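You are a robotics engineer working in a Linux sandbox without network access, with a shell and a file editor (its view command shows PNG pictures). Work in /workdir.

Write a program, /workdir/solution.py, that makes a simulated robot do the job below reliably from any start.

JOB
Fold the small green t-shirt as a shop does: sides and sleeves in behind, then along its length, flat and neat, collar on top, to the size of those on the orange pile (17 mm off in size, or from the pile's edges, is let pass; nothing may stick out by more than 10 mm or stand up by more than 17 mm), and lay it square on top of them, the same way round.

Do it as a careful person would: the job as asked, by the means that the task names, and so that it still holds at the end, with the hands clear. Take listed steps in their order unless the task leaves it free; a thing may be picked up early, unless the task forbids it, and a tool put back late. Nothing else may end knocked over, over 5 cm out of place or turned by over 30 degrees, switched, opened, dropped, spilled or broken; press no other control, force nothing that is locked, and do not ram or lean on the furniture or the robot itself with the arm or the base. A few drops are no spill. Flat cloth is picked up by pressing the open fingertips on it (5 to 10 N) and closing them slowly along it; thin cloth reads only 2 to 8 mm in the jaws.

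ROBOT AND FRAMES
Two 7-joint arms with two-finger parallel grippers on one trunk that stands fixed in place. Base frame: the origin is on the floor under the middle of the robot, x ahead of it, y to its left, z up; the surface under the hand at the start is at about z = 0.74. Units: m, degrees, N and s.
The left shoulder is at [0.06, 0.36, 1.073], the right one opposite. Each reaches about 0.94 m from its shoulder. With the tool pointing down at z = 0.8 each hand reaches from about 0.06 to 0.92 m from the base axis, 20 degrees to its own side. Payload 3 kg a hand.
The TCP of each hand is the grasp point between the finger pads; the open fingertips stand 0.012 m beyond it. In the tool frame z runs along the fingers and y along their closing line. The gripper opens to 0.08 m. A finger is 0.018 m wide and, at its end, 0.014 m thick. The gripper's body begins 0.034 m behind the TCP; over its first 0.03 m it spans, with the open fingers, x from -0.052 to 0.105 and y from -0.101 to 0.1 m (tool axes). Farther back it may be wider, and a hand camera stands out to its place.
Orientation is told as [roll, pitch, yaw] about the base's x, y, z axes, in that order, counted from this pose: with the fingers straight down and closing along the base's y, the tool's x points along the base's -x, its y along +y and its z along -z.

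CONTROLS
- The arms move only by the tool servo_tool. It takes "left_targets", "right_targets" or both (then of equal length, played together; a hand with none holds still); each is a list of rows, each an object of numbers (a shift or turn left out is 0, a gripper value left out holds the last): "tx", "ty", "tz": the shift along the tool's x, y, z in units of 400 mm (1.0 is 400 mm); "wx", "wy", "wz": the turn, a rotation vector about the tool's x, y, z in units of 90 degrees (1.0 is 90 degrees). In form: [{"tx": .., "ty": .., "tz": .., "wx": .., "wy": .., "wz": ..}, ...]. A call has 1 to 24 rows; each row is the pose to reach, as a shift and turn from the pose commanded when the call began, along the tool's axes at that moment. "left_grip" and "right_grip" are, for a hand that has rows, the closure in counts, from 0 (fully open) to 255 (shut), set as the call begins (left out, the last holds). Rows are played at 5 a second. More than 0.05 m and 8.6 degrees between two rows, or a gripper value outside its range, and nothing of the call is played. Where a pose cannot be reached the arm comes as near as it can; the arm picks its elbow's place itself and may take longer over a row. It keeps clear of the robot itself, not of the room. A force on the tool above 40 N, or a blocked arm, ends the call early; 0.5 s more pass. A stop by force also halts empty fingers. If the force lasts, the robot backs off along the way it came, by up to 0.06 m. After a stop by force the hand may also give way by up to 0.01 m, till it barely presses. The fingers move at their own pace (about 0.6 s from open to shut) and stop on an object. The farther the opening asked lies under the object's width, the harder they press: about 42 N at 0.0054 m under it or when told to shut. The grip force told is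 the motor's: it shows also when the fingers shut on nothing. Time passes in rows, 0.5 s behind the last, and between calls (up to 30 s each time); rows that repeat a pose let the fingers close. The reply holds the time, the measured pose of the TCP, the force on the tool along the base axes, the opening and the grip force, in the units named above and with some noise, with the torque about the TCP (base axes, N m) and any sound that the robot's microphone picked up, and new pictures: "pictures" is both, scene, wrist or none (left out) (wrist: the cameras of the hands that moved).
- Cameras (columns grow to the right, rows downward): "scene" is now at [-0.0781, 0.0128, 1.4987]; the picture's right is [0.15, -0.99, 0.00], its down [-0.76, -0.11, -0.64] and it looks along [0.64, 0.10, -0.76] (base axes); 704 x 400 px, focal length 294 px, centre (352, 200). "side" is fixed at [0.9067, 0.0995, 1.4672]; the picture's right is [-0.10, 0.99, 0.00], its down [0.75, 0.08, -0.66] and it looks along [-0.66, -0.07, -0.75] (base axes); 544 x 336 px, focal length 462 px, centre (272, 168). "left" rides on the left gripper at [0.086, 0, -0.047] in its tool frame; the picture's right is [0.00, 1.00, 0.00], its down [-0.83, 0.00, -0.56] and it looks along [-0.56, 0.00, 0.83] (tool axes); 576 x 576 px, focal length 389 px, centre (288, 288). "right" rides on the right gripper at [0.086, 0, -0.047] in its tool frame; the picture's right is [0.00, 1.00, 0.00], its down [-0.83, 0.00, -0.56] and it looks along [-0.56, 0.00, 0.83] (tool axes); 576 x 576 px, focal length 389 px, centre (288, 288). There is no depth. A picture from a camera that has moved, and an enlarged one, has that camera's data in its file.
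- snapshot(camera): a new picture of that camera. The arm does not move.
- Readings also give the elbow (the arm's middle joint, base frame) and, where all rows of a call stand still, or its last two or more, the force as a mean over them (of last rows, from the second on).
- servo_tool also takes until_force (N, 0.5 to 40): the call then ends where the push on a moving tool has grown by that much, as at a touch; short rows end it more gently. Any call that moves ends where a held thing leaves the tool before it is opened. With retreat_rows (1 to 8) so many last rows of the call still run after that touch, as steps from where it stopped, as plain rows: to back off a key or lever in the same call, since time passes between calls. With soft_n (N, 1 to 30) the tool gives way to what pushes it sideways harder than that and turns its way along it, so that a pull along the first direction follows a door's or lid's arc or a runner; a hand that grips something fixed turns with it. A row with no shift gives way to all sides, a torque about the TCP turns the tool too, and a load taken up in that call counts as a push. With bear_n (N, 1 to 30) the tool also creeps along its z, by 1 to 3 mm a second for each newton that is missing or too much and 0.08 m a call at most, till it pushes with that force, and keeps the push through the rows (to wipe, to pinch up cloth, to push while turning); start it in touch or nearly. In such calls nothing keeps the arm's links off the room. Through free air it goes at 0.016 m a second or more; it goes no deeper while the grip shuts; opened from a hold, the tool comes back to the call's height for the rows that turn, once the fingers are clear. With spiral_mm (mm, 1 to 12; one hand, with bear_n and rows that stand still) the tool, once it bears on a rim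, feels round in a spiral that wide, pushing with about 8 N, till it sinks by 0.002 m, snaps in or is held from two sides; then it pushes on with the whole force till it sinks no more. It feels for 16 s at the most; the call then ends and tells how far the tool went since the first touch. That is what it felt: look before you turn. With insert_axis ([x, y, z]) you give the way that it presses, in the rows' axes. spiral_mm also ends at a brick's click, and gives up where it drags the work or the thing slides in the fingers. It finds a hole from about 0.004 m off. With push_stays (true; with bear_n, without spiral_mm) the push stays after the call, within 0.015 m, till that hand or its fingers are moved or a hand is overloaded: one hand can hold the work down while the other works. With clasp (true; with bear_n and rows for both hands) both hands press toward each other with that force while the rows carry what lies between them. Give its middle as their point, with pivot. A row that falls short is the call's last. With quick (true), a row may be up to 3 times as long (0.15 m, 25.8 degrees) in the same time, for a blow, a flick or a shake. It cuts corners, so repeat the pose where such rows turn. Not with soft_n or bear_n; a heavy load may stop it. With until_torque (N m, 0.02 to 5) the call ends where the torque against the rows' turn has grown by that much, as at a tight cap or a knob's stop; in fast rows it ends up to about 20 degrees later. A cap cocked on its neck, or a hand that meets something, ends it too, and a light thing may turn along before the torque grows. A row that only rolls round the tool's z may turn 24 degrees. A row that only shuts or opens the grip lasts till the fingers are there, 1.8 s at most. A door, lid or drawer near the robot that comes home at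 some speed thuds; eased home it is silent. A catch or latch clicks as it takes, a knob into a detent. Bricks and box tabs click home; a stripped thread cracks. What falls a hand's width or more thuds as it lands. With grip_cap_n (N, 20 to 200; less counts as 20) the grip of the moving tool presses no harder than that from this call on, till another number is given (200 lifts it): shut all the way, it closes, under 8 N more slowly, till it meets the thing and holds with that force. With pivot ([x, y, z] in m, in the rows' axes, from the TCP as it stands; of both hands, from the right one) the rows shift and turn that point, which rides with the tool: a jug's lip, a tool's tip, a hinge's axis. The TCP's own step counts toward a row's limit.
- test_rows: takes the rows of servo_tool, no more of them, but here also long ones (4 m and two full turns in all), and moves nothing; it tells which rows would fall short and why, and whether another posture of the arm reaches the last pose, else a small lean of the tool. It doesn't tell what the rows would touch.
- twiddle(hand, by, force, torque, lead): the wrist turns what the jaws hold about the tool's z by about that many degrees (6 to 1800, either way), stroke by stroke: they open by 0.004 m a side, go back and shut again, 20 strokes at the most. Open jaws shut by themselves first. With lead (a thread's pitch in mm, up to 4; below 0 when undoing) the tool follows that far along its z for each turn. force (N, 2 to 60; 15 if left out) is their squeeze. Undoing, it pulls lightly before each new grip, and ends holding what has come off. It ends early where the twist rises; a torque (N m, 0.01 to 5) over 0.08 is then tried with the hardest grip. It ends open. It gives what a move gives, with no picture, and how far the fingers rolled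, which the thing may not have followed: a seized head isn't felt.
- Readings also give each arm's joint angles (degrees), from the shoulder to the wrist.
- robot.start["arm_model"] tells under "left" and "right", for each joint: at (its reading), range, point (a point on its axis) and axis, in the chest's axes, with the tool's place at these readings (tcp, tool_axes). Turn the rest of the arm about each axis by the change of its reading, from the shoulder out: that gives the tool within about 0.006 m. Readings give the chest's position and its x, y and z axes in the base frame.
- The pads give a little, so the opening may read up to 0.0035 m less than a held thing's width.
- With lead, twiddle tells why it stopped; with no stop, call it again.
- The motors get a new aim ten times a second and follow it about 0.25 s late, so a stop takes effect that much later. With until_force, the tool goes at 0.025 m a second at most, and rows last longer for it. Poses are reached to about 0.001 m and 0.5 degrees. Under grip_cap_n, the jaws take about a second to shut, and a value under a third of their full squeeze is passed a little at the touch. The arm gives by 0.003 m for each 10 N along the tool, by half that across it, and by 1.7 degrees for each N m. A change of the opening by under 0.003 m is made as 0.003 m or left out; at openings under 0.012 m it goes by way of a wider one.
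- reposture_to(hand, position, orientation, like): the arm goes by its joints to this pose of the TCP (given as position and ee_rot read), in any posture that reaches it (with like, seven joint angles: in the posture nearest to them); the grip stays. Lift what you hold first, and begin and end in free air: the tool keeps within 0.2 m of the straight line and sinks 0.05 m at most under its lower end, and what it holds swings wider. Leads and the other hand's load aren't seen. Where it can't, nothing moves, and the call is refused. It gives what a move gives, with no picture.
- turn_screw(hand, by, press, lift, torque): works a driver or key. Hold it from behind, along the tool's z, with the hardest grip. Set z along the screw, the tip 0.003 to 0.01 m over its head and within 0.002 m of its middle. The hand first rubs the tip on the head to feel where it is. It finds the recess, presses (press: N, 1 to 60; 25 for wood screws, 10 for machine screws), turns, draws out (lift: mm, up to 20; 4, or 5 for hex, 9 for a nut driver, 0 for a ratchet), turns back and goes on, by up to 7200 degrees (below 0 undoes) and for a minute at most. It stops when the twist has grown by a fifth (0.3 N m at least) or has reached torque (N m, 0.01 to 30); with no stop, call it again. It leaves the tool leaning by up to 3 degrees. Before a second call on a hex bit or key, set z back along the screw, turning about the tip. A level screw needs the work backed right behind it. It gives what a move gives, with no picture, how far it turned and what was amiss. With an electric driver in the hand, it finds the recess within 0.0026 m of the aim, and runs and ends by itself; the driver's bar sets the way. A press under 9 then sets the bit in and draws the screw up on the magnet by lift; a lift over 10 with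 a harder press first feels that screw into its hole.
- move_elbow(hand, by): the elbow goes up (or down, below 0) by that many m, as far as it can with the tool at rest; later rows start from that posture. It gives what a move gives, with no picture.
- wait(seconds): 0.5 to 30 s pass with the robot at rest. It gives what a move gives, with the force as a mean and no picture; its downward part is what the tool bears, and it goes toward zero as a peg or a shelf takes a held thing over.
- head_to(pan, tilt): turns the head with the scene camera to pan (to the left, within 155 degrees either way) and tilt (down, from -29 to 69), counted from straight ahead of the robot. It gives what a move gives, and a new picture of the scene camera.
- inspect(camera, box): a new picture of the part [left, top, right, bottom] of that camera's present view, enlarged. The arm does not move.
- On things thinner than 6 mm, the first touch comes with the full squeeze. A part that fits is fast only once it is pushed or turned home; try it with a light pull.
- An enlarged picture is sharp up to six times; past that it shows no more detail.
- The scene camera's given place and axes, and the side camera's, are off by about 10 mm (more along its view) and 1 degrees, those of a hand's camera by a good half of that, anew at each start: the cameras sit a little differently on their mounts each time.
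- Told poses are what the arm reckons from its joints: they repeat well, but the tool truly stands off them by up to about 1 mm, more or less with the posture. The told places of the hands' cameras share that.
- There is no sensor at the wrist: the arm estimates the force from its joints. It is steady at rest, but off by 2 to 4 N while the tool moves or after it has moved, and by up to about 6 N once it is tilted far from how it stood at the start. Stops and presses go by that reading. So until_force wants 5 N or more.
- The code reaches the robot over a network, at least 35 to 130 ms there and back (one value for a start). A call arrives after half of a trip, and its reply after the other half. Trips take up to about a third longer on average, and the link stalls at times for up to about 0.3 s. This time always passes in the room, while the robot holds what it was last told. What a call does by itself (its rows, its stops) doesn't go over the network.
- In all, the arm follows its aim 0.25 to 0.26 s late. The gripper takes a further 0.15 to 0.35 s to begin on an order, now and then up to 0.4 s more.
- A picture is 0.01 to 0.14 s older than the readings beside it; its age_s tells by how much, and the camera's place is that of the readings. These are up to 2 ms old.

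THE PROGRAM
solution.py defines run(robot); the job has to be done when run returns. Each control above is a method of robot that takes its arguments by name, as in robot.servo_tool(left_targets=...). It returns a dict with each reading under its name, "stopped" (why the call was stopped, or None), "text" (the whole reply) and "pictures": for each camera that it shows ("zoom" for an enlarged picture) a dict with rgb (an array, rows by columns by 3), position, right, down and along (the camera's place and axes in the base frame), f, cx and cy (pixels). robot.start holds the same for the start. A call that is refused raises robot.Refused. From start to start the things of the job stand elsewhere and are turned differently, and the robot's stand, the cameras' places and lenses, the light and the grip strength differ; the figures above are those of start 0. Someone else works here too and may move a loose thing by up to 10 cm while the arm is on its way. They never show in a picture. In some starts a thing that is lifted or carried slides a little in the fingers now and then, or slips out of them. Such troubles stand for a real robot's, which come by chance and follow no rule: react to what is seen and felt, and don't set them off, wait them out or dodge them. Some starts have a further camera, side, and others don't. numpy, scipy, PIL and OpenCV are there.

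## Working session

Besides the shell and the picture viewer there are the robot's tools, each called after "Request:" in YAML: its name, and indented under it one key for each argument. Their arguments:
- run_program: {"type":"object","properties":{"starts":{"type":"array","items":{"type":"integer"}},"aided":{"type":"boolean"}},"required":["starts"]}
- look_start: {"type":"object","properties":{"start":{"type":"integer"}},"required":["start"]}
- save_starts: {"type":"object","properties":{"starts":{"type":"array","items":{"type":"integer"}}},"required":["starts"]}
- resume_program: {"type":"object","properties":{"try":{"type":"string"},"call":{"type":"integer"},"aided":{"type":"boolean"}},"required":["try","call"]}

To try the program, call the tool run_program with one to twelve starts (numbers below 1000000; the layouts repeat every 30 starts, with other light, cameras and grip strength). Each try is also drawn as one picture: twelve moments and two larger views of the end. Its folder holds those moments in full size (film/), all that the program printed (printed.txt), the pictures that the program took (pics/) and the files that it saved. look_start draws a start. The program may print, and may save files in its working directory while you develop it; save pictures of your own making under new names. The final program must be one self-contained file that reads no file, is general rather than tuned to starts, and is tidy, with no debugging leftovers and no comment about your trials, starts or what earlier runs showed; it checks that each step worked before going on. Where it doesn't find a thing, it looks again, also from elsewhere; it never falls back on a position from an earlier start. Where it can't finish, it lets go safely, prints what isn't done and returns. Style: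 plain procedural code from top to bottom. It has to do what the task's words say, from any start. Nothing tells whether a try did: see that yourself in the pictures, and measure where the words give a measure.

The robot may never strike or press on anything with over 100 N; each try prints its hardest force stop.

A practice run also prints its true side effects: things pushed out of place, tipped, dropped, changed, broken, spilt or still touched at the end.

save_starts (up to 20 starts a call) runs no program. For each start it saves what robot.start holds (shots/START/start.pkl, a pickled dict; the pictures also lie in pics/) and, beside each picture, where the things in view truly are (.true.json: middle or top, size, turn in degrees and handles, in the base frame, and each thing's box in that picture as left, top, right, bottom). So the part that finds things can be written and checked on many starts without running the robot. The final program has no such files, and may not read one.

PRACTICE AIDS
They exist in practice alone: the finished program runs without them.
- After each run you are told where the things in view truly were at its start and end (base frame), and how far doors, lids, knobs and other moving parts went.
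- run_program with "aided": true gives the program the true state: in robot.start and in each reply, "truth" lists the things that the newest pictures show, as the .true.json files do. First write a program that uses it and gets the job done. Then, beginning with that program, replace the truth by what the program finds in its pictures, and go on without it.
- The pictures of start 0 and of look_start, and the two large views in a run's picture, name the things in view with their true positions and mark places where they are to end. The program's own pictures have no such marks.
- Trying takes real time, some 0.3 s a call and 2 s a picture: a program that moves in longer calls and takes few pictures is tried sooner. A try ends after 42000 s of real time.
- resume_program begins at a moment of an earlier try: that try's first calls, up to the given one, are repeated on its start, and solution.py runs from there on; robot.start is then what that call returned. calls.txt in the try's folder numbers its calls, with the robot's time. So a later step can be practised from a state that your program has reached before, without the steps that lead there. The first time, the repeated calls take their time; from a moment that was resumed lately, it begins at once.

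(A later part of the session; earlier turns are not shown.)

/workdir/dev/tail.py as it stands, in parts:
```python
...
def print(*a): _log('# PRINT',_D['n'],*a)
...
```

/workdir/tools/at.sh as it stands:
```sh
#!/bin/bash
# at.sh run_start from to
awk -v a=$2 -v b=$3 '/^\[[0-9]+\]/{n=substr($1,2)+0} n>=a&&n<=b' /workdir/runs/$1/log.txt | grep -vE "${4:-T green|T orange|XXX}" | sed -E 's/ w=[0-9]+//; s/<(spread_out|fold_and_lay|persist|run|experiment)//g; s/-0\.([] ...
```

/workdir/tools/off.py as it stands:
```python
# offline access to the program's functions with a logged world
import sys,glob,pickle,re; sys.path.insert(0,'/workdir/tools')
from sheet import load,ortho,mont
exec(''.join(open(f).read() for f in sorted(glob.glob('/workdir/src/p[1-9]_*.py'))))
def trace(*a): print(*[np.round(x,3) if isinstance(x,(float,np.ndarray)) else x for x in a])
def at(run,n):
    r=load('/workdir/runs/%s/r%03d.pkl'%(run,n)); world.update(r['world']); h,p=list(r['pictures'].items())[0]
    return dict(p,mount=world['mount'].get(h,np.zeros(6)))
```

```bash
cd /workdir && for s in 224 254 266; do echo == $s; grep -E '^# ' runs/027_start$s/log.txt | grep -E 'look|PRINT|attempt|strip|packet|laid|fold ' | cut -c1-170; done
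```

```text
== 224
# 34 attempt 1
# 36 look None 0.257 0.5061 0.6133 False 0.0348 [0.028,0.1571]
# 61 look ends 0.5086 0.6808 0.9166 False 0.1054 [0.2462,0.2361]
# 73 look shoulders 0.5673 0.9558 0.5942 False 0.0954 [0.1677,0.2241]
# 87 look hem 0.8299 0.9973 0.6618 False 0.1307 [0.1922,0.2001]
# 99 look hem 0.8953 0.8624 0.7241 False 0.1362 [0.1936,0.2003]
# 106 look brush 0.8481 0.8542 0.7277 False 0.135 [0.2087,0.1915]
# 122 look hem 0.906 0.8936 0.7506 False 0.1332 [0.1968,0.1968]
# PRINT 122 Spreading the shirt: a sleeve lies out of reach.
# 131 look None 0.9014 0.8852 0.7566 False 0.1333 [0.1949,0.1988]
# 133 fold 1 0.1732 0.115 0.0839
# 133 fold 1 0.1462 0.4097 0.0669
# 146 fold -1 0.1675 0.13 0.0992
# 146 fold -1 0.1383 0.4107 0.0628
# 156 strip [0.1902,0.1785,0.1701,0.1536,0.1392] 0.4275 [-0.9911,0.1329]
# PRINT 156 This attempt is given up: the shirt is off the pile's width with its sides folded in by 19 mm.
# 165 attempt 2
# 167 look None 0.4467 0.7689 0.6411 False 0.0698 [0.0438,0.1593]
# 176 look ends 0.2287 0.4882 0.5966 False 0.0237 [0.1572,0.0278]
# PRINT 183 Spreading the shirt: the fingers caught too little cloth.
# 190 look None 0.2299 0.4719 0.601 False 0.0241 [0.1598,0.0191]
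# 217 look ends 0.5035 0.6357 0.9137 False 0.0947 [0.228,0.2533]
# PRINT 217 Spreading the shirt: the cloth lies out of reach.
# 228 look shoulders 0.5034 0.6344 0.9125 False 0.0947 [0.2268,0.2543]
# 237 look ends 0.2678 0.4853 0.6188 False 0.0285 [0.0357,0.1614]
# 262 look ends 0.3601 0.6747 0.7208 False 0.0726 [0.259,0.186]
# 285 look ends 0.3837 0.7345 0.6149 False 0.0656 [0.2637,0.1614]
# 310 look ends 0.5434 0.7707 0.686 False 0.0857 [0.1359,0.2164]
# 333 look ends 0.4082 0.665 0.8632 False 0.0831 [0.1619,0.1611]
# 349 look shoulders 0.5996 0.9562 0.5808 False 0.0707 [0.1515,0.1535]
# 361 look hem 0.8368 0.9978 0.6895 False 0.1275 [0.1968,0.1806]
# 373 look hem 0.8482 0.9337 0.7418 False 0.13 [0.2008,0.1897]
# 385 look hem 0.6876 0.8901 0.7914 False 0.129 [0.2009,0.195]
# PRINT 385 Spreading the shirt: the cloth lies out of reach.
# 392 look shoulders 0.6927 0.8867 0.7936 False 0.1291 [0.2016,0.1947]
# 404 look hem 0.6734 0.902 0.8298 False 0.1268 [0.2033,0.1913]
# PRINT 404 Spreading the shirt: the cloth lies out of reach.
# 411 look shoulders 0.6611 0.9045 0.8202 False 0.1268 [0.2021,0.1923]
# 423 look hem 0.6519 0.8567 0.814 False 0.1234 [0.2059,0.1871]
# 437 look shoulders 0.6625 0.953 0.5774 False 0.0932 [0.1885,0.2278]
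# 451 look hem 0.8601 0.9701 0.7284 False 0.1319 [0.2054,0.2033]
# 463 look hem 0.8196 0.9278 0.7258 False 0.1312 [0.1955,0.2021]
# 475 look hem 0.7855 0.9902 0.6489 False 0.1287 [0.2014,0.2011]
# 491 look hem 0.8858 0.9478 0.7738 False 0.1377 [0.2071,0.2427]
# 498 look brush 0.8895 0.957 0.809 False 0.1424 [0.2456,0.2405]
# 500 fold 1 0.2182 0.1356 0.0839
# 500 fold 1 0.1439 0.4096 0.0669
== 254
# 34 attempt 1
# 36 look None 0.2564 0.5036 0.613 False 0.035 [0.0283,0.1572]
# 61 look ends 0.5019 0.6839 0.9195 False 0.1034 [0.2515,0.2371]
# 73 look shoulders 0.5126 0.8503 0.6132 False 0.0933 [0.166,0.266]
# 87 look hem 0.8822 0.9605 0.6634 False 0.1299 [0.19,0.1929]
# 94 look brush 0.9571 0.9389 0.8015 False 0.1319 [0.1985,0.1944]
# PRINT 94 Spreading the shirt: a sleeve lies out of reach.
# 101 look None 0.9556 0.9456 0.8037 False 0.1318 [0.1963,0.1968]
# 103 fold 1 0.1842 0.14 0.0833
# 103 fold 1 0.1389 0.4075 0.0663
# 116 fold -1 0.1681 0.135 0.0643
# 116 fold -1 0.1415 0.4109 0.0685
# PRINT 122 This attempt is given up: a hand fell short of its place.
# 131 attempt 2
# 133 look None 0.41 0.7724 0.6404 False 0.0742 [0.1679,0.277]
# 142 look ends 0.2403 0.4347 0.5816 False 0.0255 [-0.0019,0.1584]
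# 167 look ends 0.4158 0.7712 0.6239 True 0.0753 [0.2426,0.1164]
# 194 look ends 0.5367 0.6064 0.97 True 0.1073 [0.244,0.2492]
# PRINT 194 Spreading the shirt: the cloth lies out of reach.
# 205 look shoulders 0.5443 0.6139 0.9727 True 0.1073 [0.2431,0.2501]
# 232 look ends 0.4988 0.6547 0.9369 True 0.1038 [0.2422,0.2497]
# PRINT 232 Spreading the shirt: the cloth lies out of reach.
# 243 look shoulders 0.4993 0.6606 0.9449 True 0.1037 [0.2421,0.25]
# 268 look ends 0.541 0.649 0.9717 False 0.1079 [0.2417,0.242]
# 280 look shoulders 0.5786 0.9888 0.5997 False 0.0974 [0.1728,0.2693]
# 296 look hem 0.9195 0.976 0.7627 False 0.1344 [0.2118,0.1923]
# 311 look brush 0.8459 0.984 0.7469 False 0.1336 [0.2291,0.1884]
# 323 look hem 0.9244 0.8624 0.8064 False 0.1354 [0.1995,0.1934]
# 330 look brush 0.8412 0.847 0.8134 False 0.1337 [0.2088,0.1853]
# 344 look hem 0.7084 0.9168 0.7926 False 0.1301 [0.2048,0.1886]
# 358 look hem 0.7391 0.9365 0.797 False 0.1308 [0.2012,0.1957]
# PRINT 358 Spreading the shirt: the cloth lies out of reach.
# 365 look shoulders 0.746 0.9343 0.7976 False 0.1309 [0.1989,0.1989]
# 377 look hem 0.6405 0.8651 0.8025 False 0.1258 [0.2133,0.1963]
# PRINT 377 Spreading the shirt: the cloth lies out of reach.
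# 384 look shoulders 0.6326 0.8611 0.7917 False 0.1262 [0.2154,0.1948]
# 400 look hem 0.6209 0.9194 0.7949 False 0.1213 [0.2135,0.2024]
# 414 look shoulders 0.6871 0.986 0.5521 False 0.0996 [0.2297,0.205]
# 428 look hem 0.7963 0.9065 0.7323 False 0.1367 [0.2334,0.2138]
# 444 look hem 0.8521 0.9605 0.7195 False 0.136 [0.2022,0.2034]
# 456 look hem 0.8058 0.8419 0.7076 False 0.1364 [0.1919,0.2072]
# 470 look hem 0.7754 0.8729 0.6624 False 0.1328 [0.1929,0.2031]
# PRINT 489 This attempt is given up: the shirt would not lie flat.
# 500 attempt 3
# 504 look None 0.4048 0.6675 0.569 True 0.0683 [0.1592,0.3209]
# 529 look ends 0.5155 0.6563 0.9322 False 0.1015 [0.2417,0.2434]
# PRINT 529 Spreading the shirt: the cloth lies out of reach.
# 540 look shoulders 0.5169 0.6563 0.9283 False 0.1015 [0.2398,0.2456]
== 266
# 34 attempt 1
# 38 look None 0.2503 0.4895 0.6018 False 0.0348 [0.157,0.0273]
# PRINT 46 Spreading the shirt: the shirt still hangs in a bundle.
# 58 look ends 0.2707 0.512 0.6483 False 0.0394 [0.1467,0.1527]
# 85 look ends 0.6874 0.9669 0.6394 True 0.1152 [0.2444,0.2219]
# 99 look hem 0.9142 0.994 0.8451 False 0.1404 [0.2429,0.203]
# 106 look brush 0.9552 0.9941 0.9747 False 0.1443 [0.2446,0.2324]
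# 108 fold 1 0.2178 0.115 0.0843
# 108 fold 1 0.1404 0.4113 0.0673
# 118 fold -1 0.2092 0.1437 0.0918
# 118 fold -1 0.1432 0.4107 0.0734
# 128 strip [0.1881,0.1802,0.1747,0.1638,0.1357] 0.4348 [-0.9871,0.1603]
# PRINT 128 This attempt is given up: the shirt is off the pile's width with its sides folded in by 16 mm.
# 137 attempt 2
# 139 look None 0.4158 0.77 0.6514 False 0.0717 [0.1577,0.0328]
# 164 look ends 0.4659 0.7157 0.9663 True 0.1062 [0.1595,0.2156]
# PRINT 164 Spreading the shirt: the cloth lies out of reach.
# 175 look shoulders 0.4664 0.7107 0.9618 True 0.1061 [0.1586,0.2144]
# 200 look ends 0.3525 0.6441 0.7215 True 0.0768 [0.1908,0.2965]
# 223 look ends 0.3633 0.745 0.6739 True 0.0754 [0.1641,0.1912]
# 250 look ends 0.4922 0.6425 0.7804 False 0.0978 [0.1583,0.2266]
# PRINT 250 Spreading the shirt: the cloth lies out of reach.
# 261 look shoulders 0.4914 0.6467 0.7796 False 0.0978 [0.1587,0.2271]
# 284 look ends 0.4018 0.6757 0.6451 False 0.0835 [0.2251,0.164]
# 307 look ends 0.4657 0.7215 0.6395 False 0.0802 [0.1899,0.1797]
# 334 look ends 0.4351 0.6575 0.7359 True 0.0997 [0.2049,0.2258]
# 359 look ends 0.5283 0.6748 0.9453 True 0.1029 [0.2485,0.2463]
# 373 look shoulders 0.6896 0.9969 0.5351 False 0.1041 [0.2374,0.2526]
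# 385 look hem 0.7417 0.9753 0.6116 True 0.1265 [0.1843,0.1974]
# 397 look hem 0.8609 0.9855 0.6312 True 0.1333 [0.1898,0.2058]
# 411 look side 0.7098 0.9884 0.6002 False 0.1069 [0.1576,0.187]
# 423 look hem 0.9457 0.9099 0.8377 False 0.1387 [0.2048,0.2133]
# 430 look brush 0.8977 0.9228 0.8134 False 0.1389 [0.2155,0.2201]
# PRINT 430 Spreading the shirt: a sleeve lies out of reach.
# 437 look None 0.9 0.9227 0.8144 False 0.139 [0.2174,0.219]
# 439 fold 1 0.2015 0.115 0.0843
# 439 fold 1 0.1419 0.4064 0.0673
# 450 fold -1 0.1949 0.16 0.0935
# 450 fold -1 0.1402 0.418 0.0525
# 462 strip [0.182,0.1757,0.171,0.1643,0.162] 0.4305 [-0.9972,0.0749]
# 473 packet [0.6823,0.1648] -4.531 [0.2166,0.182] [[0.5804,0.2618],[0.5722,0.0858]]
# 485 packet [0.5313,0.1664] 179.4 [0.2177,0.181] [[0.6404,0.0765],[0.6363,0.2539]]
# 497 packet [0.5317,0.1664] 179.5 [0.2169,0.1809] [[0.6405,0.0765],[0.636,0.2541]]
# 508 packet [0.723,-0.1051] 8.327 [0.2239,0.1964] [[0.6027,-0.0327],[0.6243,-0.2084]]
# 524 packet [0.7286,-0.1047] 8.053 [0.2299,0.196] [[0.605,-0.0305],[0.6264,-0.2082]]
# 524 laid [0.0097,0.001,0.005]
# 536 packet [0.7211,-0.2396] -10.69 [0.2309,0.1965] [[0.6283,-0.1283],[0.5902,-0.3035]]
```

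```bash
cd /workdir && python tools/looks.py /tmp/a.png '027_start254' 7 280 0,28 0.33 && python tools/looks.py /tmp/b.png '027_start224' 7 280 0,35 0.33
```

```text
(no output)
```

View /tmp/a.png

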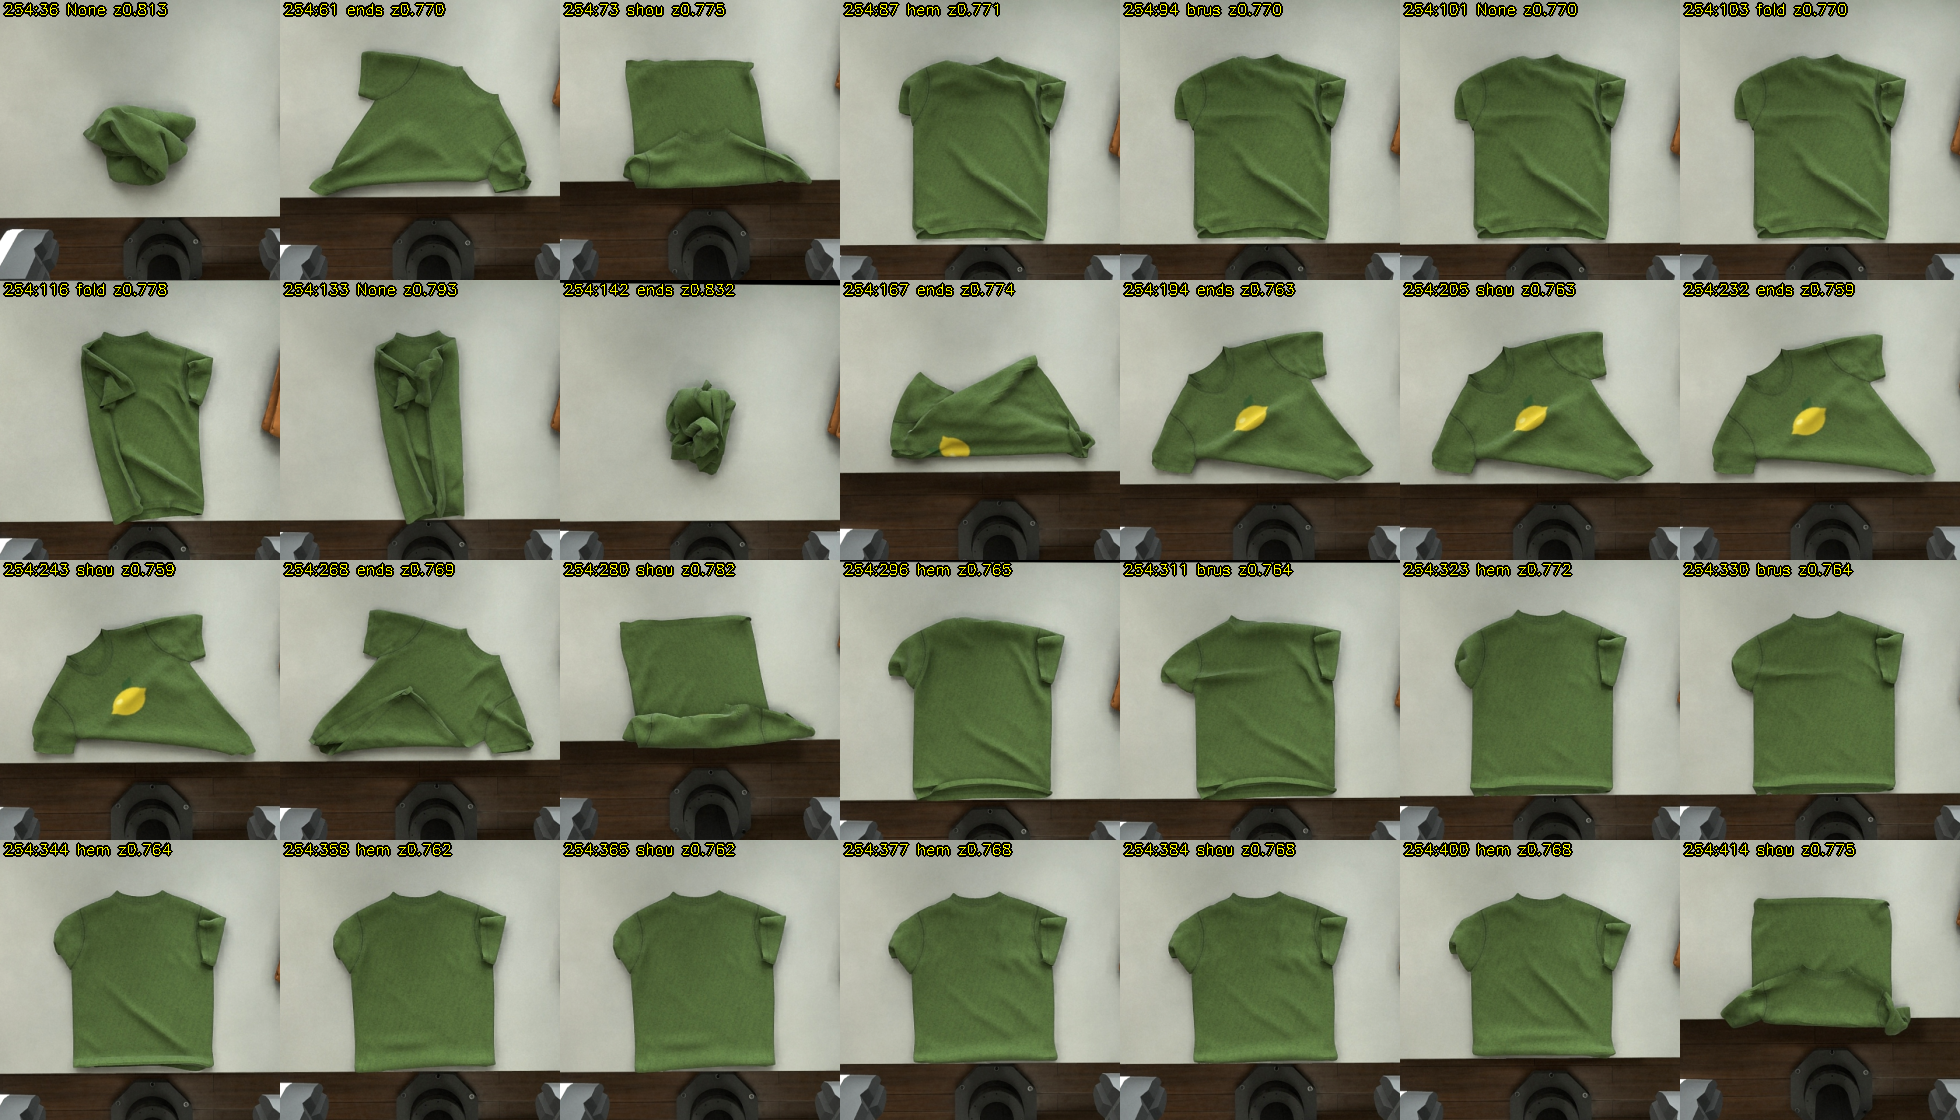

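View /tmp/b.png

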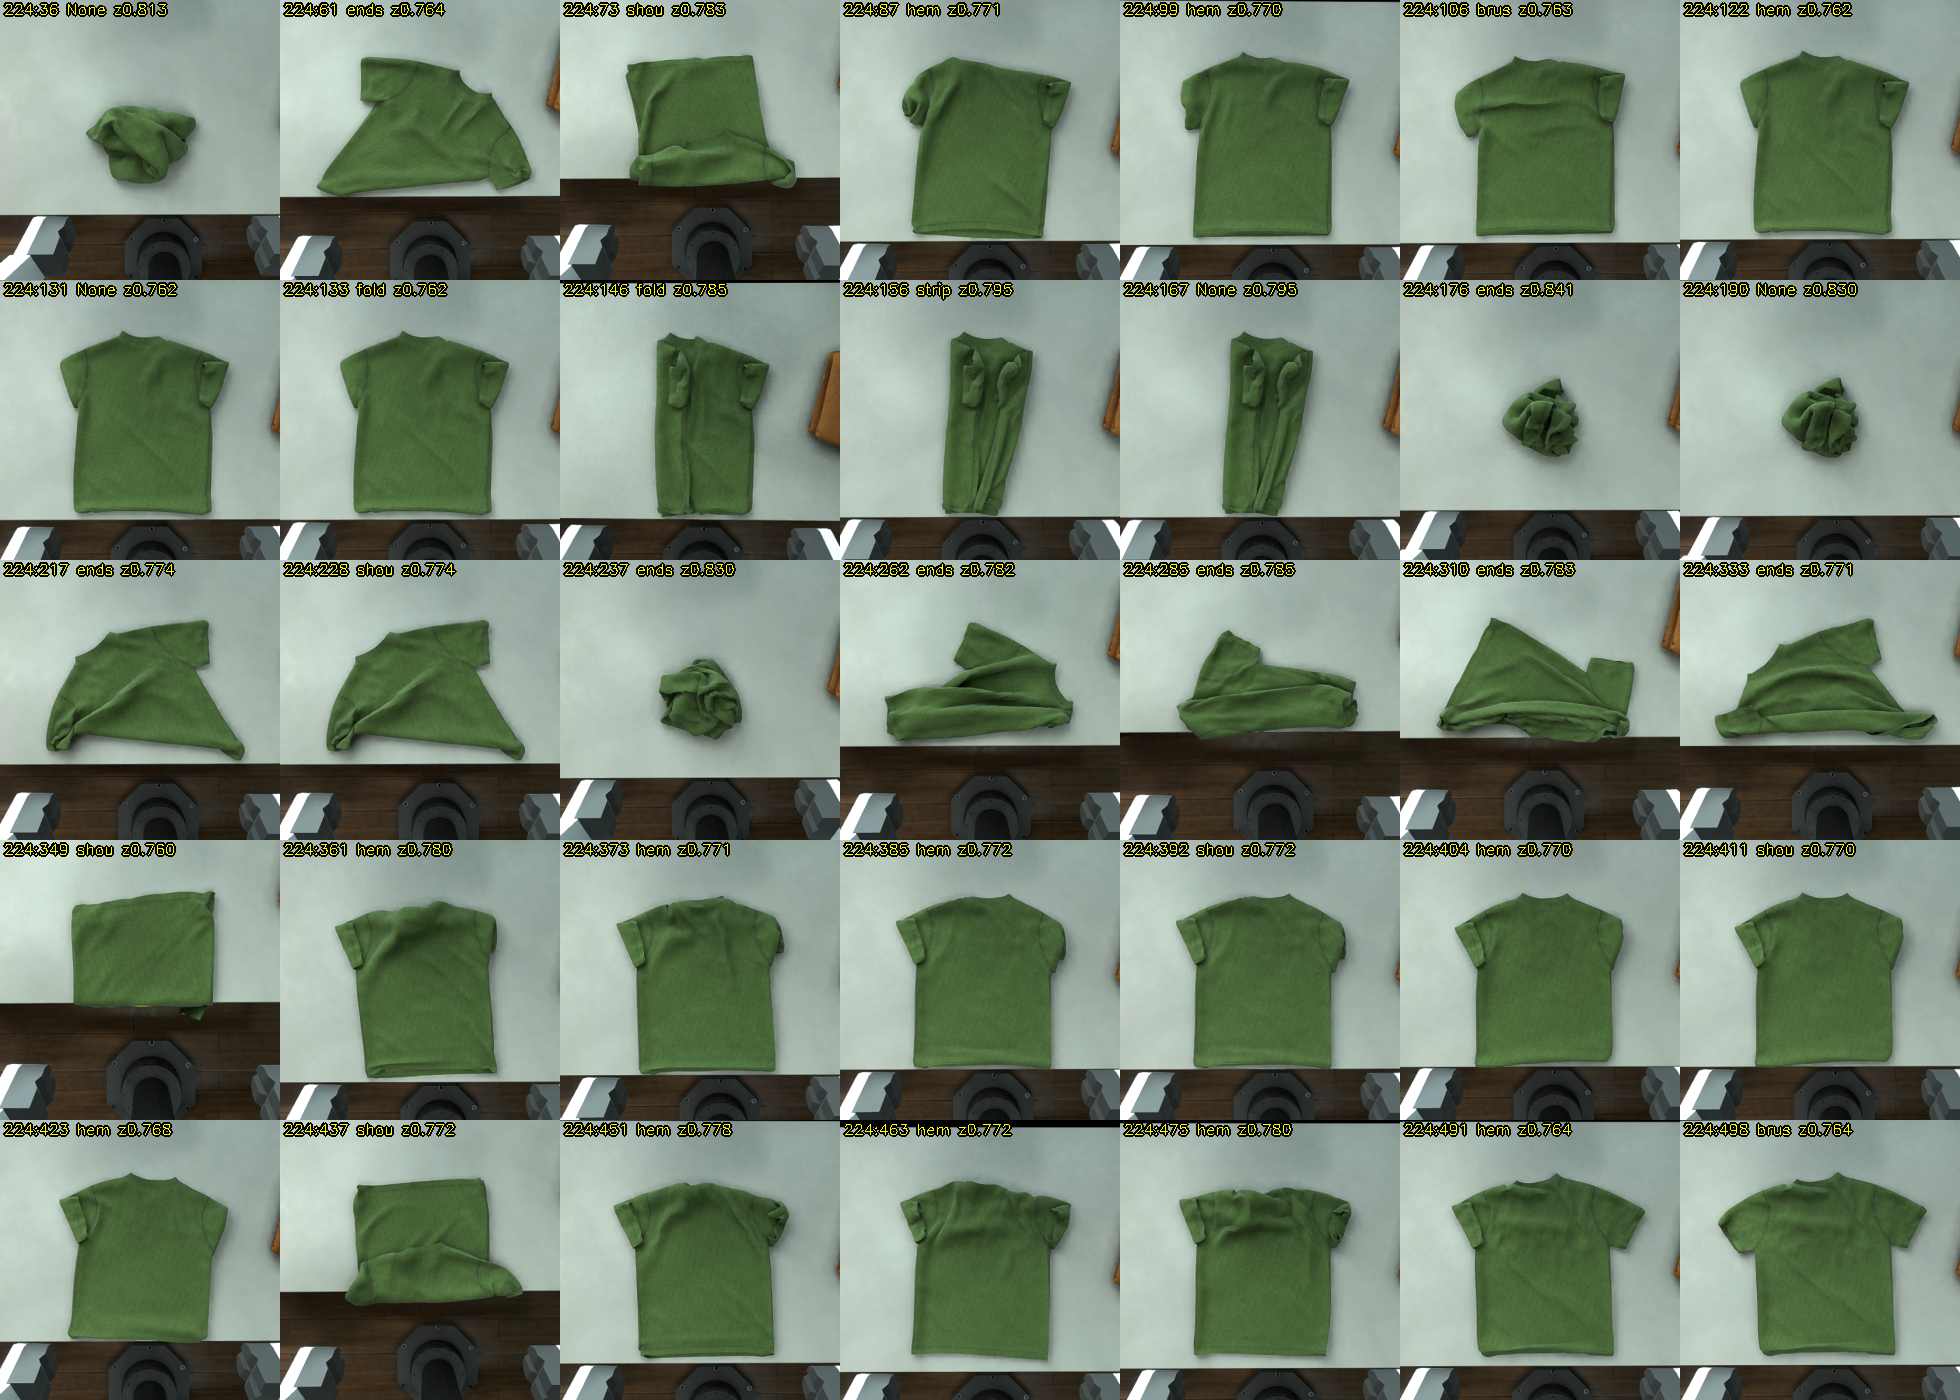

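```bash
cd /workdir && cat > tools/widths.py <<'E'
import re,glob,sys,numpy as np
rows=[]
for d in sorted(sum([glob.glob('/workdir/runs/'+p) for p in sys.argv[1].split(',')],[])):
    try: log=open(d+'/log.txt').read()
    except FileNotFoundError: continue
    f=[]
    for m in re.finditer(r'^# (\d+) (fold|strip|laid|ends) (.*)$',log,re.M):
        if m.group(2)=='fold': f.append([float(x) for x in m.group(3).split()])
        elif m.group(2)=='strip' and len(f)>=4:
            w=np.array(eval(m.group(3).split()[0]))
            a=[x for x in f if x[0]==1][-2]; b=[x for x in f if x[0]==-1][-2]
            want=2*a[3]
            rows.append((d.split('/')[-1],a[1],a[2],b[1],b[2],b[3]-a[3],*(w[:3]-want)))
            f=[]
for r in rows: print(r[0].ljust(14),' '.join('%4.0f'%(1000*x) for x in r[1:]))
A=np.array([r[1:] for r in rows])
X=np.c_[A[:,0]-0.22,A[:,1]-0.12,A[:,2]-0.22,A[:,3]-0.12,np.ones(len(A))]
for k in (5,6,7):
    c=np.linalg.lstsq(X,A[:,k],rcond=None)[0]; print(np.round(c,3),(X@c-A[:,k]).std(),A[:,k].std())
E
python tools/widths.py '024_*,025_*,026_*,027_*'; grep -n ALLOWANCE src_024/p1_head.py src_025/p1_head.py src_026/p1_head.py | cut -c1-90
```

```text
024_start120    224  123  192  140    3   -8   -7   -5
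024_start121    218  115  224  115    5  -14  -10   -8
024_start123    213  119  228  115  -10   13    7   -1
024_start124    228  117  225  128   -1  -15   -7   -4
024_start126    190  115  178  133   -8   -7   -6   -2
024_start127    206  132  226  116  -12  -10  -12   -9
024_start131    220  134  181  115   -2  -15  -11   -6
024_start136    230  123  226  130    5   -4   -3   -4
024_start139    196  116  225  115   13   -5   -3   -1
024_start143    225  120  196  125    0  -10   -6   -2
024_start146    204  120  176  140    5   -8   -7   -4
025_start152    223  120  222  124   -7    7    5   -5
025_start152    182  140  198  116    6    8    4    5
025_start152    220  120  228  125    4    1    3    4
025_start155    229  124  225  119   -3    6    3    3
025_start155    230  126  226  123    1    4    5    5
025_start158    227  135  225  121    4    8    5    2
025_start158    223  115  198  118   -1   -6   -6   -5
025_start159    208  127  184  133    6   -2   -3   -1
025_start160    222  115  227  115    1    2   -2   -7
025_start160    239  120  222  119    4    6    4    1
025_start160    220  124  228  140    9    4    8    8
025_start161    226  129  230  118   -2   -3   -3   -6
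025_start161    210  140  197  140   -4    7   -1    0
025_start161    227  133  184  121   -2   -6   -4   -1
025_start162    225  119  229  126    2    6    5    2
025_start162    226  116  232  120   -4    7    6    3
025_start162    231  115  222  134    0    5    5    2
025_start164    198  124  213  140   24   10    5    2
025_start165    209  115  226  120   -2   12    9    4
025_start165    182  115  183  115   -0    1    2    8
025_start165    222  120  230  125   -0   10    7    6
025_start168    228  128  226  123    6    4    4    2
025_start170    226  117  232  117   -0    6    6    1
025_start171    225  125  224  127   -1    4    3    2
025_start171    231  122  227  125    5    2    5    7
026_start188    229  122  228  124    8    6    5    2
026_start193    225  122  226  122    1    7    5   -0
026_start197    221  115  222  128    1    7    6   -2
026_start197    209  115  225  131   -3    4    4    1
026_start202    228  129  227  116    7    3    1   -4
026_start203    213  115  219  117    9   14   11    3
026_start204    219  115  227  124   -8    4    1   -5
026_start205    188  140  187  115    2   -3   -8   -8
026_start205    201  128  219  118   21    7    6    6
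026_start207    226  124  230  130   -2    8    6   -1
026_start208    226  122  225  129   -3   10    8    2
026_start209    215  115  192  140    3    3    3    1
027_start214    225  119  224  129    6   -2    0    2
027_start218    192  116  229  129   18    6    6    1
027_start218    194  121  180  123    9   -1   -6   -9
027_start221    214  115  207  125    0   -1   -2    1
027_start224    173  115  168  130   15   22   11    2
027_start227    219  115  225  127   14   16    8    6
027_start227    234  118  224  123    7   10    7    3
027_start229    221  115  225  124    2   10    7   -4
027_start233    210  115  217  130   -5    7    6    3
027_start235    221  119  225  115   -1    2   -1   -7
027_start239    230  129  223  129    3    8    4    2
027_start266    218  115  209  144    8   19   12    6
027_start266    202  115  195  160    9   13    7    2
[-0.195 -0.067  0.227  0.269  0.002] 0.006948165627470434 0.007884127591875791
[-0.098 -0.114  0.195  0.207  0.002] 0.00472994870980465 0.005753601865460407
[-0.062  0.001  0.093  0.156 -0.001] 0.0039454379341141155 0.00427811126060038
src_024/p1_head.py:46:FOLD_ALLOWANCE = (0.037, 0.042)             # cloth taken up by a si
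src_024/p1_head.py:47:LENGTH_ALLOWANCE = 0.042
src_025/p1_head.py:47:SLEEVE_ALLOWANCE = (0.037, 0.051)           # cloth taken up by a fo
src_025/p1_head.py:48:HEM_ALLOWANCE = 0.042                       # at a corner of the hem
src_025/p1_head.py:49:LENGTH_ALLOWANCE = 0.026                    # and in the fold across
src_026/p1_head.py:47:SLEEVE_ALLOWANCE = (0.037, 0.051)           # cloth taken up by a fo
src_026/p1_head.py:48:HEM_ALLOWANCE = 0.042                       # at a corner of the hem
src_026/p1_head.py:49:LENGTH_ALLOWANCE = 0.018                    # and in the fold across
```

```bash
cd /workdir && tools/at.sh 027_start224 133 154 'T green|T orange|    q' | grep -vE 'stay<pinch|travel|test_rows' | cut -c1-230; tools/at.sh 027_start266 118 126 'T green|T orange|    q'| grep -vE 'stay<pinch|travel|test_rows' | cut -c1-230;  tools/at.sh 027_start254 116 123 'T green|T orange' | cut -c1-230
```

```text
[133] t=257.6 photograph<look_down<search<find_shirt<find_shirt 
# 133 fold 1 0.1732 0.115 0.0839
# 133 fold 1 0.1462 0.4097 0.0669
[134] t=257.6 all_in_reach<<genexpr><side_paths<carry_side<fold_side l:[0.6728,0.0494,1.173][0,34,180] F[-1,2,-1] w0.0797 r:[0.3999,-0.5199,1.05][0,0,60] F[1,-1,0] w0.0799 
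    TXT left hand would fall short: row 9, 10, 11, 12 (row 9: joint 7 at its end (1 is at the shoulder); short by 0.008 m and 101.0 degrees; another posture of the arm reaches the last pose)
[135] t=257.6 all_in_reach<<genexpr><side_paths<carry_side<fold_side l:[0.6728,0.0494,1.173][0,34,180] F[-1,2,-1] w0.0797 r:[0.3999,-0.5199,1.05][0,0,60] F[1,-1,0] w0.0799 
    TXT every row is in reach
[137] t=264.6 pinch<carry_side<fold_side l:[0.8502,0.2133,0.7607][0,16,180] F[2,3,1] w0.0398 r:[0.5557,0.1902,0.7609][0,-20,-1] F[-1,0,2] w0.04 
# 139 pinch [0.0036,0.0041]
[140] t=269.7 carry<carry_side<fold_side l:[0.8469,0.0726,0.7635][3,25,180] F[0,1,3] w0.0034 r:[0.5541,0.074,0.7617][0,-20,-1] F[0,-1,5] w0.0041 
[141] t=275.3 stay<let_go<carry_side<fold_side l:[0.8468,0.0728,0.763][3,25,180] F[-2,1,0] w0.0205 r:[0.5539,0.0734,0.7602][0,-20,-1] F[0,-2,2] w0.0202 
[142] t=277.4 let_go<carry_side<fold_side l:[0.847,0.0379,0.8229][6,30,-179] F[0,2,-1] w0.0202 r:[0.5532,0.0386,0.8196][0,-20,-1] F[0,-1,1] w0.0202 
[144] t=280.2 photograph<look_down<search<find_shirt<find_shirt 
[146] t=283.2 photograph<look_down<search<find_shirt<find_shirt 
# 146 fold -1 0.1675 0.13 0.0992
# 146 fold -1 0.1383 0.4107 0.0628
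[147] t=283.2 all_in_reach<<genexpr><side_paths<carry_side<fold_side l:[0.3998,0.5202,1.05][0,0,-60] F[0,2,0] w0.0796 r:[0.6583,-0.0133,1.173][0,34,-180] F[0,-2,1] w0.0797 
    TXT every row is in reach
[149] t=289.8 pinch<carry_side<fold_side l:[0.5512,-0.1096,0.7598][0,-20,1] F[1,1,1] w0.0396 r:[0.8313,-0.1329,0.7595][0,-16,2] F[1,-1,2] w0.0398 
# 151 pinch [0.0036,0.004]
[152] t=294.7 carry<carry_side<fold_side l:[0.5485,-0.0018,0.7623][0,-20,2] F[-1,1,3] w0.004 r:[0.829,-0.0482,0.7685][2,-21,1] F[0,-1,3] w0.0036 
[153] t=300.3 stay<let_go<carry_side<fold_side l:[0.5484,-0.0008,0.7605][0,-20,2] F[0,2,2] w0.0198 r:[0.8292,-0.048,0.768][2,-21,1] F[0,-2,3] w0.0205 
[154] t=302.4 let_go<carry_side<fold_side l:[0.5473,0.0338,0.8198][0,-20,2] F[0,1,0] w0.02 r:[0.8289,-0.0129,0.8278][4,-27,0] F[-1,-1,1] w0.0196 
[118] t=210.5 photograph<look_down<search<find_shirt<find_shirt 
# 118 fold -1 0.2092 0.1437 0.0918
# 118 fold -1 0.1432 0.4107 0.0734
[119] t=210.5 all_in_reach<<genexpr><side_paths<carry_side<fold_side l:[0.5914,0.1713,1.173][0,34,-180] F[0,1,-1] w0.08 r:[0.4003,-0.5202,1.049][0,0,60] F[-1,-2,2] w0.0796 
    TXT every row is in reach
[121] t=217.2 pinch<carry_side<fold_side l:[0.7142,-0.0438,0.7592][0,-4,-4] F[1,2,-1] w0.04 r:[0.4516,0.0382,0.7601][0,-20,-4] F[0,1,2] w0.0396 
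# 123 pinch [0.0024,0.0028]
[124] t=222.7 carry<carry_side<fold_side l:[0.7237,0.1387,0.7675][0,-4,-3] F[0,-1,0] w0.0022 r:[0.4575,0.1355,0.7605][0,-20,-4] F[2,0,2] w0.0028 
[125] t=223.9 stay<let_go<carry_side<fold_side l:[0.7236,0.1388,0.7663][0,-4,-3] F[0,0,1] w0.0204 r:[0.4576,0.1354,0.7596][0,-20,-4] F[0,0,1] w0.0198 
[126] t=225.4 let_go<carry_side<fold_side l:[0.7255,0.1743,0.8262][0,-4,-3] F[2,1,0] w0.0204 r:[0.4598,0.1706,0.8196][0,-20,-4] F[0,-2,-2] w0.0198 
[116] t=199.0 photograph<look_down<search<find_shirt<find_shirt 
# 116 fold -1 0.1681 0.135 0.0643
# 116 fold -1 0.1415 0.4109 0.0685
[117] t=199.0 all_in_reach<<genexpr><side_paths<carry_side<fold_side l:[0.663,0.007,1.173][0,34,-180] F[0,0,0] w0.08 r:[0.4,-0.5207,1.05][0,0,60] F[1,0,-1] w0.08 
    TXT left hand would fall short: row 2, 3, 4, 5, 6, 7, 8, 9, 10, 11, 12 (row 2: joint 7 at its end (1 is at the shoulder); short by 0.075 m and 65.0 degrees; another posture of the arm reaches the last pose)
    TXT right hand would fall short: row 8, 9, 10, 11, 12 (row 8: the arm would meet the other arm; short by 0.031 m and 2.0 degrees; another posture of the arm reaches the last pose)
[118] t=203.2 travel<pinch<carry_side<fold_side l:[0.5523,-0.1104,0.8117][0,-20,4] F[-1,-1,2] w0.04 r:[0.8282,-0.1165,0.813][0,16,-176] F[1,1,1] w0.0398 
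    q [55,40,-11,105,-22,23,71] [12,60,9,68,-18,38,-155]
[119] t=205.9 pinch<carry_side<fold_side l:[0.5519,-0.1091,0.7577][0,-20,3] F[0,-1,1] w0.04 r:[0.8283,-0.1216,0.7581][0,16,-176] F[1,0,2] w0.0398 
    q [55,47,-11,103,-22,20,72] [12,66,9,65,-19,34,-155]
[120] t=207.1 stay<pinch<carry_side<fold_side l:[0.5531,-0.1095,0.7565][0,-20,3] F[-1,-1,5] w0.04 r:[0.8297,-0.1214,0.7576][0,16,-176] F[-1,0,6] w0.0398 
    q [54,48,-11,102,-22,20,71] [12,67,9,64,-19,34,-155]
[121] t=208.5 stay<pinch<carry_side<fold_side l:[0.5535,-0.1086,0.7566][0,-20,3] F[-1,0,7] w0.0032 r:[0.8297,-0.1198,0.7579][0,16,-176] F[0,3,8] w0.0036 
    q [54,47,-11,102,-22,19,71] [12,67,9,64,-19,34,-155]
# 121 pinch [0.0036,0.0032]
[122] t=212.0 carry<carry_side<fold_side l:[0.5462,-0.0164,0.7837][0,-20,4] F[0,-1,1] w0.0032 r:[0.8189,0.0293,0.7885][-6,28,-178] F[1,0,-1] w0.0036 
    TXT left hand out of reach, approached as far as the arm can: row 7 (row 7: the arm would meet the other arm; short by 0.01 m and 0.0 degrees)
    q [61,38,-22,121,-11,10,59] [7,78,38,53,-67,37,-126]
# PRINT 122 This attempt is given up: a hand fell short of its place.
[123] t=213.1 stay<put_down_and_clear l:[0.5462,-0.0168,0.7839][0,-20,4] F[1,-1,1] w0.0402 r:[0.8189,0.0292,0.7884][-6,28,-178] F[2,0,-2] w0.0396 
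    q [61,38,-22,121,-11,10,59] [7,78,38,53,-67,37,-126]
```

```bash
cd /workdir && cat tools/dry.py; cat /tmp/d1.py; python tools/looks.py /tmp/a.png '027_start266' 7 280 0,28 0.33
```

```text
# dry.py [dx dy]: runs every step on a kinematic stand-in for all 30 layouts and lists poses out of reach and setbacks
import sys,json,time,io,contextlib; sys.path.insert(0,'/workdir/tools')
exec(open('/workdir/tools/off.py').read())
def trace(*a): pass
edges={}
for d in glob.glob('/workdir/runs/0[12]*_start*'):
    try: m=re.findall(r'survey \w+ \d+ (\[\S*\])',open(d+'/log.txt').read())
    except: continue
    if m: edges[int(d.split('start')[1])%30]=eval(m[-1])[6]
S={}
class Fake:
    class Refused(Exception): pass
    def __init__(s):
        s.p={h:PARK[h][:3].copy() for h in HANDS}; s.R={h:tool_axes(PARK[h]) for h in HANDS}; s.w={h:0.08 for h in HANDS}; s.start=s.rd()
    def rd(s,stopped=None):
        r={'stopped':stopped,'text':'every row is in reach','time':0,'pictures':{h:{} for h in HANDS}}
        for h in HANDS:
            r[h+'_position']=s.p[h]; r[h+'_ee_rot']=Rotation.from_matrix(s.R[h]@FINGERS_DOWN).as_euler('xyz',degrees=True); r[h+'_grip_width']=s.w[h]; r[h+'_joint angles']=[0]*7
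        return r
    def servo_tool(s,**k):
        for h in HANDS:
            if h+'_targets' not in k: continue
            if h+'_grip' in k: s.w[h]=max(0.005,0.08*(1-k[h+'_grip']/255))
            p0,R0=s.p[h],s.R[h]; rows=k[h+'_targets']
            if k.get('until_force')==5: rows=rows[:max(1,int(len(rows)*0.8))]
            for r in rows:
                p=p0+R0@np.array([r['tx'],r['ty'],r['tz']])*0.4; R=R0@Rotation.from_rotvec(np.array([r['wx'],r['wy'],r['wz']])*90,degrees=True).as_matrix()
                f=R[:,2]; fl=p-0.207*f; ho=SHOULDER[h]-fl; d=np.linalg.norm(fl+0.088*unit(ho-(ho@f)*f)-SHOULDER[h])
                lean=np.degrees(np.arccos(-f[2].clip(-1,1)))
                if d>S['far'][0]: S['far']=(d,h,p.round(2))
                if s.w[h]<0.01: S['lean']=max(S['lean'],lean)
            s.p[h],s.R[h]=p,R
        return s.rd()
    def reposture_to(s,hand,**k): s.p[hand]=PARK[hand][:3].copy(); s.R[hand]=tool_axes(PARK[hand]); return s.rd()
    def test_rows(s,**k): return s.rd()
    def snapshot(s,**k): return s.rd()
def patch(poly):
    m=np.zeros(MAP_SHAPE,np.uint8); cv2.fillPoly(m,[np.round((poly-MAP_ORIGIN)/CELL)[:,::-1].astype(np.int32)],1)
    return dict(biggest_patch(m,np.ones(MAP_SHAPE,bool)),front_up=False)
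def flat(collar,v,lim=(1,1),length=1):
    u=left_of(v)*np.sign(left_of(v)[1]); o=np.vstack([HALF_OUTLINE,HALF_OUTLINE[-2:0:-1]*[-1,1]]); o[:,0]=o[:,0].clip(-lim[0],lim[1]); o[:,1]=o[:,1].clip(0,length)
    if lim[0]<1 and length==1: o[o[:,1]>0.4,0]*=0.84
    return patch(collar+o@np.array([u,v])),{'collar':collar,'u':u,'v':v}
def find_shirt(guess,z=0,height=0.52):
    look_down('left' if guess[1]>0 else 'right',guess,height); return S['shirt']
def shirt_in(p,z):
    r=pose_of('right')[:2]; return patch(r+np.array([[-.05,.1],[.05,.1],[.05,.33],[0,.38],[-.05,.33]]))
def find_pile(covered=False):
    look_down('right',world['pile']['middle'],0.5); return world['pile']
def pile_in(*a): return None
def read_face_down(f=0): return find_shirt(work_line()+[0.21,0]),S['frame']
def step(name,fn):
    S.update(far=(0,),lean=0); msg=''; r=None
    try: r=fn()
    except Setback as e:
        if 'NOMAIN' in globals(): import traceback; print(name,[f.name for f in traceback.extract_tb(e.__traceback__)][3:],pose_of('left').round(3),pose_of('right').round(3))
        msg=str(e); world['robot'].__init__(); world['reading']=world['robot'].start; world['yaw']={h:PARK[h][3] for h in HANDS}
    if S['far'][0]>WRIST_FAR+0.024 or msg or S['lean']>66: S['o']+=' | %s: %s %s lean%d'%(name,msg,'%.3f %s %s'%S['far'] if S['far'][0]>WRIST_FAR+0.024 else '',S['lean'])
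    return r
D=np.array([float(a) for a in sys.argv[1:3]]) if len(sys.argv)>2 else np.zeros(2)
E=np.array([float(a) for a in sys.argv[3:5]]) if len(sys.argv)>4 else np.zeros(2)
def one(k):
    t=[t for t in json.load(open('/workdir/shots/%d/pics/000_scene.true.json'%k))['things'] if 'orange' in t['name']]; t=max(t,key=lambda t:t['centre'][2])
    rb=Fake(); world.update(robot=rb,reading=rb.start,touched=False,allowed=np.ones(3),yaw={h:PARK[h][3] for h in HANDS},mount={h:0 for h in HANDS})
    world['edge']=(edges.get(k,t['centre'][0]-0.25),0)
    world['pile']=world['home']=dict(middle=np.array(t['centre'][:2])+D,way=toward(t['yaw']+90),size=np.array([0.2255,0.187]))
    S['o']=''
    wl=work_line()+E; S['o']='%2d e%.2f wl%s'%(k,world['edge'][0],wl.round(2))+S['o']; X=np.array([1.0,0])
    def go(name,shirt,fn):
        S['shirt'],S['frame']=shirt
        return step(name,lambda:(find_shirt(work_middle()+[0.04,0]),fn(*shirt))[1])
    home=flat(wl+[LENGTH,0],-X)
    go('ends',home,lambda s,f:shake_out(s,0))
    go('shoulders',flat(wl+[0.0,0],X),hold_by_shoulders)
    go('hemfar',flat(np.array([max(0.335+wl[1]/3,world['edge'][0]-0.06)+0.345-LENGTH,wl[1]]),X),hold_by_hem)
    go('hemnear',home,hold_by_hem)
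    go('turn',home,turn_over)
    for side in (1,-1): go('brush%d'%side,home,lambda s,f:brush_sleeve(f,side))
    go('foldL',home,lambda s,f:fold_side(1,False))
    go('foldR',flat(wl+[LENGTH,0],-X,(1,0.087)),lambda s,f:fold_side(-1,True))
    r=go('length',flat(wl+[LENGTH,0],-X,(0.087,0.087)),lambda s,f:fold_length())
    if r:
        S['shirt']=flat(r[0]+0.11*r[1],-X,(0.089,0.089),0.215)[0]; pk=read_packet(*r)
        rp=globals()['read_packet']
        def after(g,w): S['shirt']=flat(g+0.107*w,-w,(0.089,0.089),0.215)[0]; return rp(g,w)
        globals()['read_packet']=after; pk=step('turnpacket',lambda:turn_packet(pk)) or pk; globals()['read_packet']=rp
        step('fetch',lambda:fetch_pile(pk)); step('lay',lambda:lay_on_pile(read_packet(pk['middle'],pk['way']),world['pile'])); p=world['pile']
        step('pat',lambda:(pat([p["middle"]+0.045*(p["way"]+s*left_of(p["way"])) for s in(-1,0,1)],p['way']),[look_down("right",p["middle"]+[0,a],PILE_HEIGHT+0.32) for a in(0.05,-0.05)]))
        S['shirt']=flat(p['middle']+0.115*p['way'],-p['way'],(0.093,0.093),0.23)[0]
        step('takeoff',lambda:take_to_middle(S['shirt'])); step('return',lambda:return_pile(True))
    return S['o']
if __name__=='__main__' and 'NOMAIN' not in globals():
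  from multiprocessing import Pool
  for o in Pool(2).map(one,range(30)):
    if '|' in o: print(o)
NOMAIN=1
exec(open('/workdir/tools/dry.py').read())
np.set_printoptions(suppress=True,linewidth=200)
_a=all_in_reach
def all_in_reach(paths):
    print('  plan',*['%s %s>%s hr%.3f'%(h[0],p[2][[0,1,3,4,5]].round(2),p[-1][[0,1,4,5]].round(2),min(headroom(q) for q in p[2:])) for h,p in paths.items()],'gap%.3f'%min(gap_between({h:paths[h][i] for h in HANDS}) for i in range(2,len(paths['left']))))
    return False
for k in (14,): print(one(k))
```

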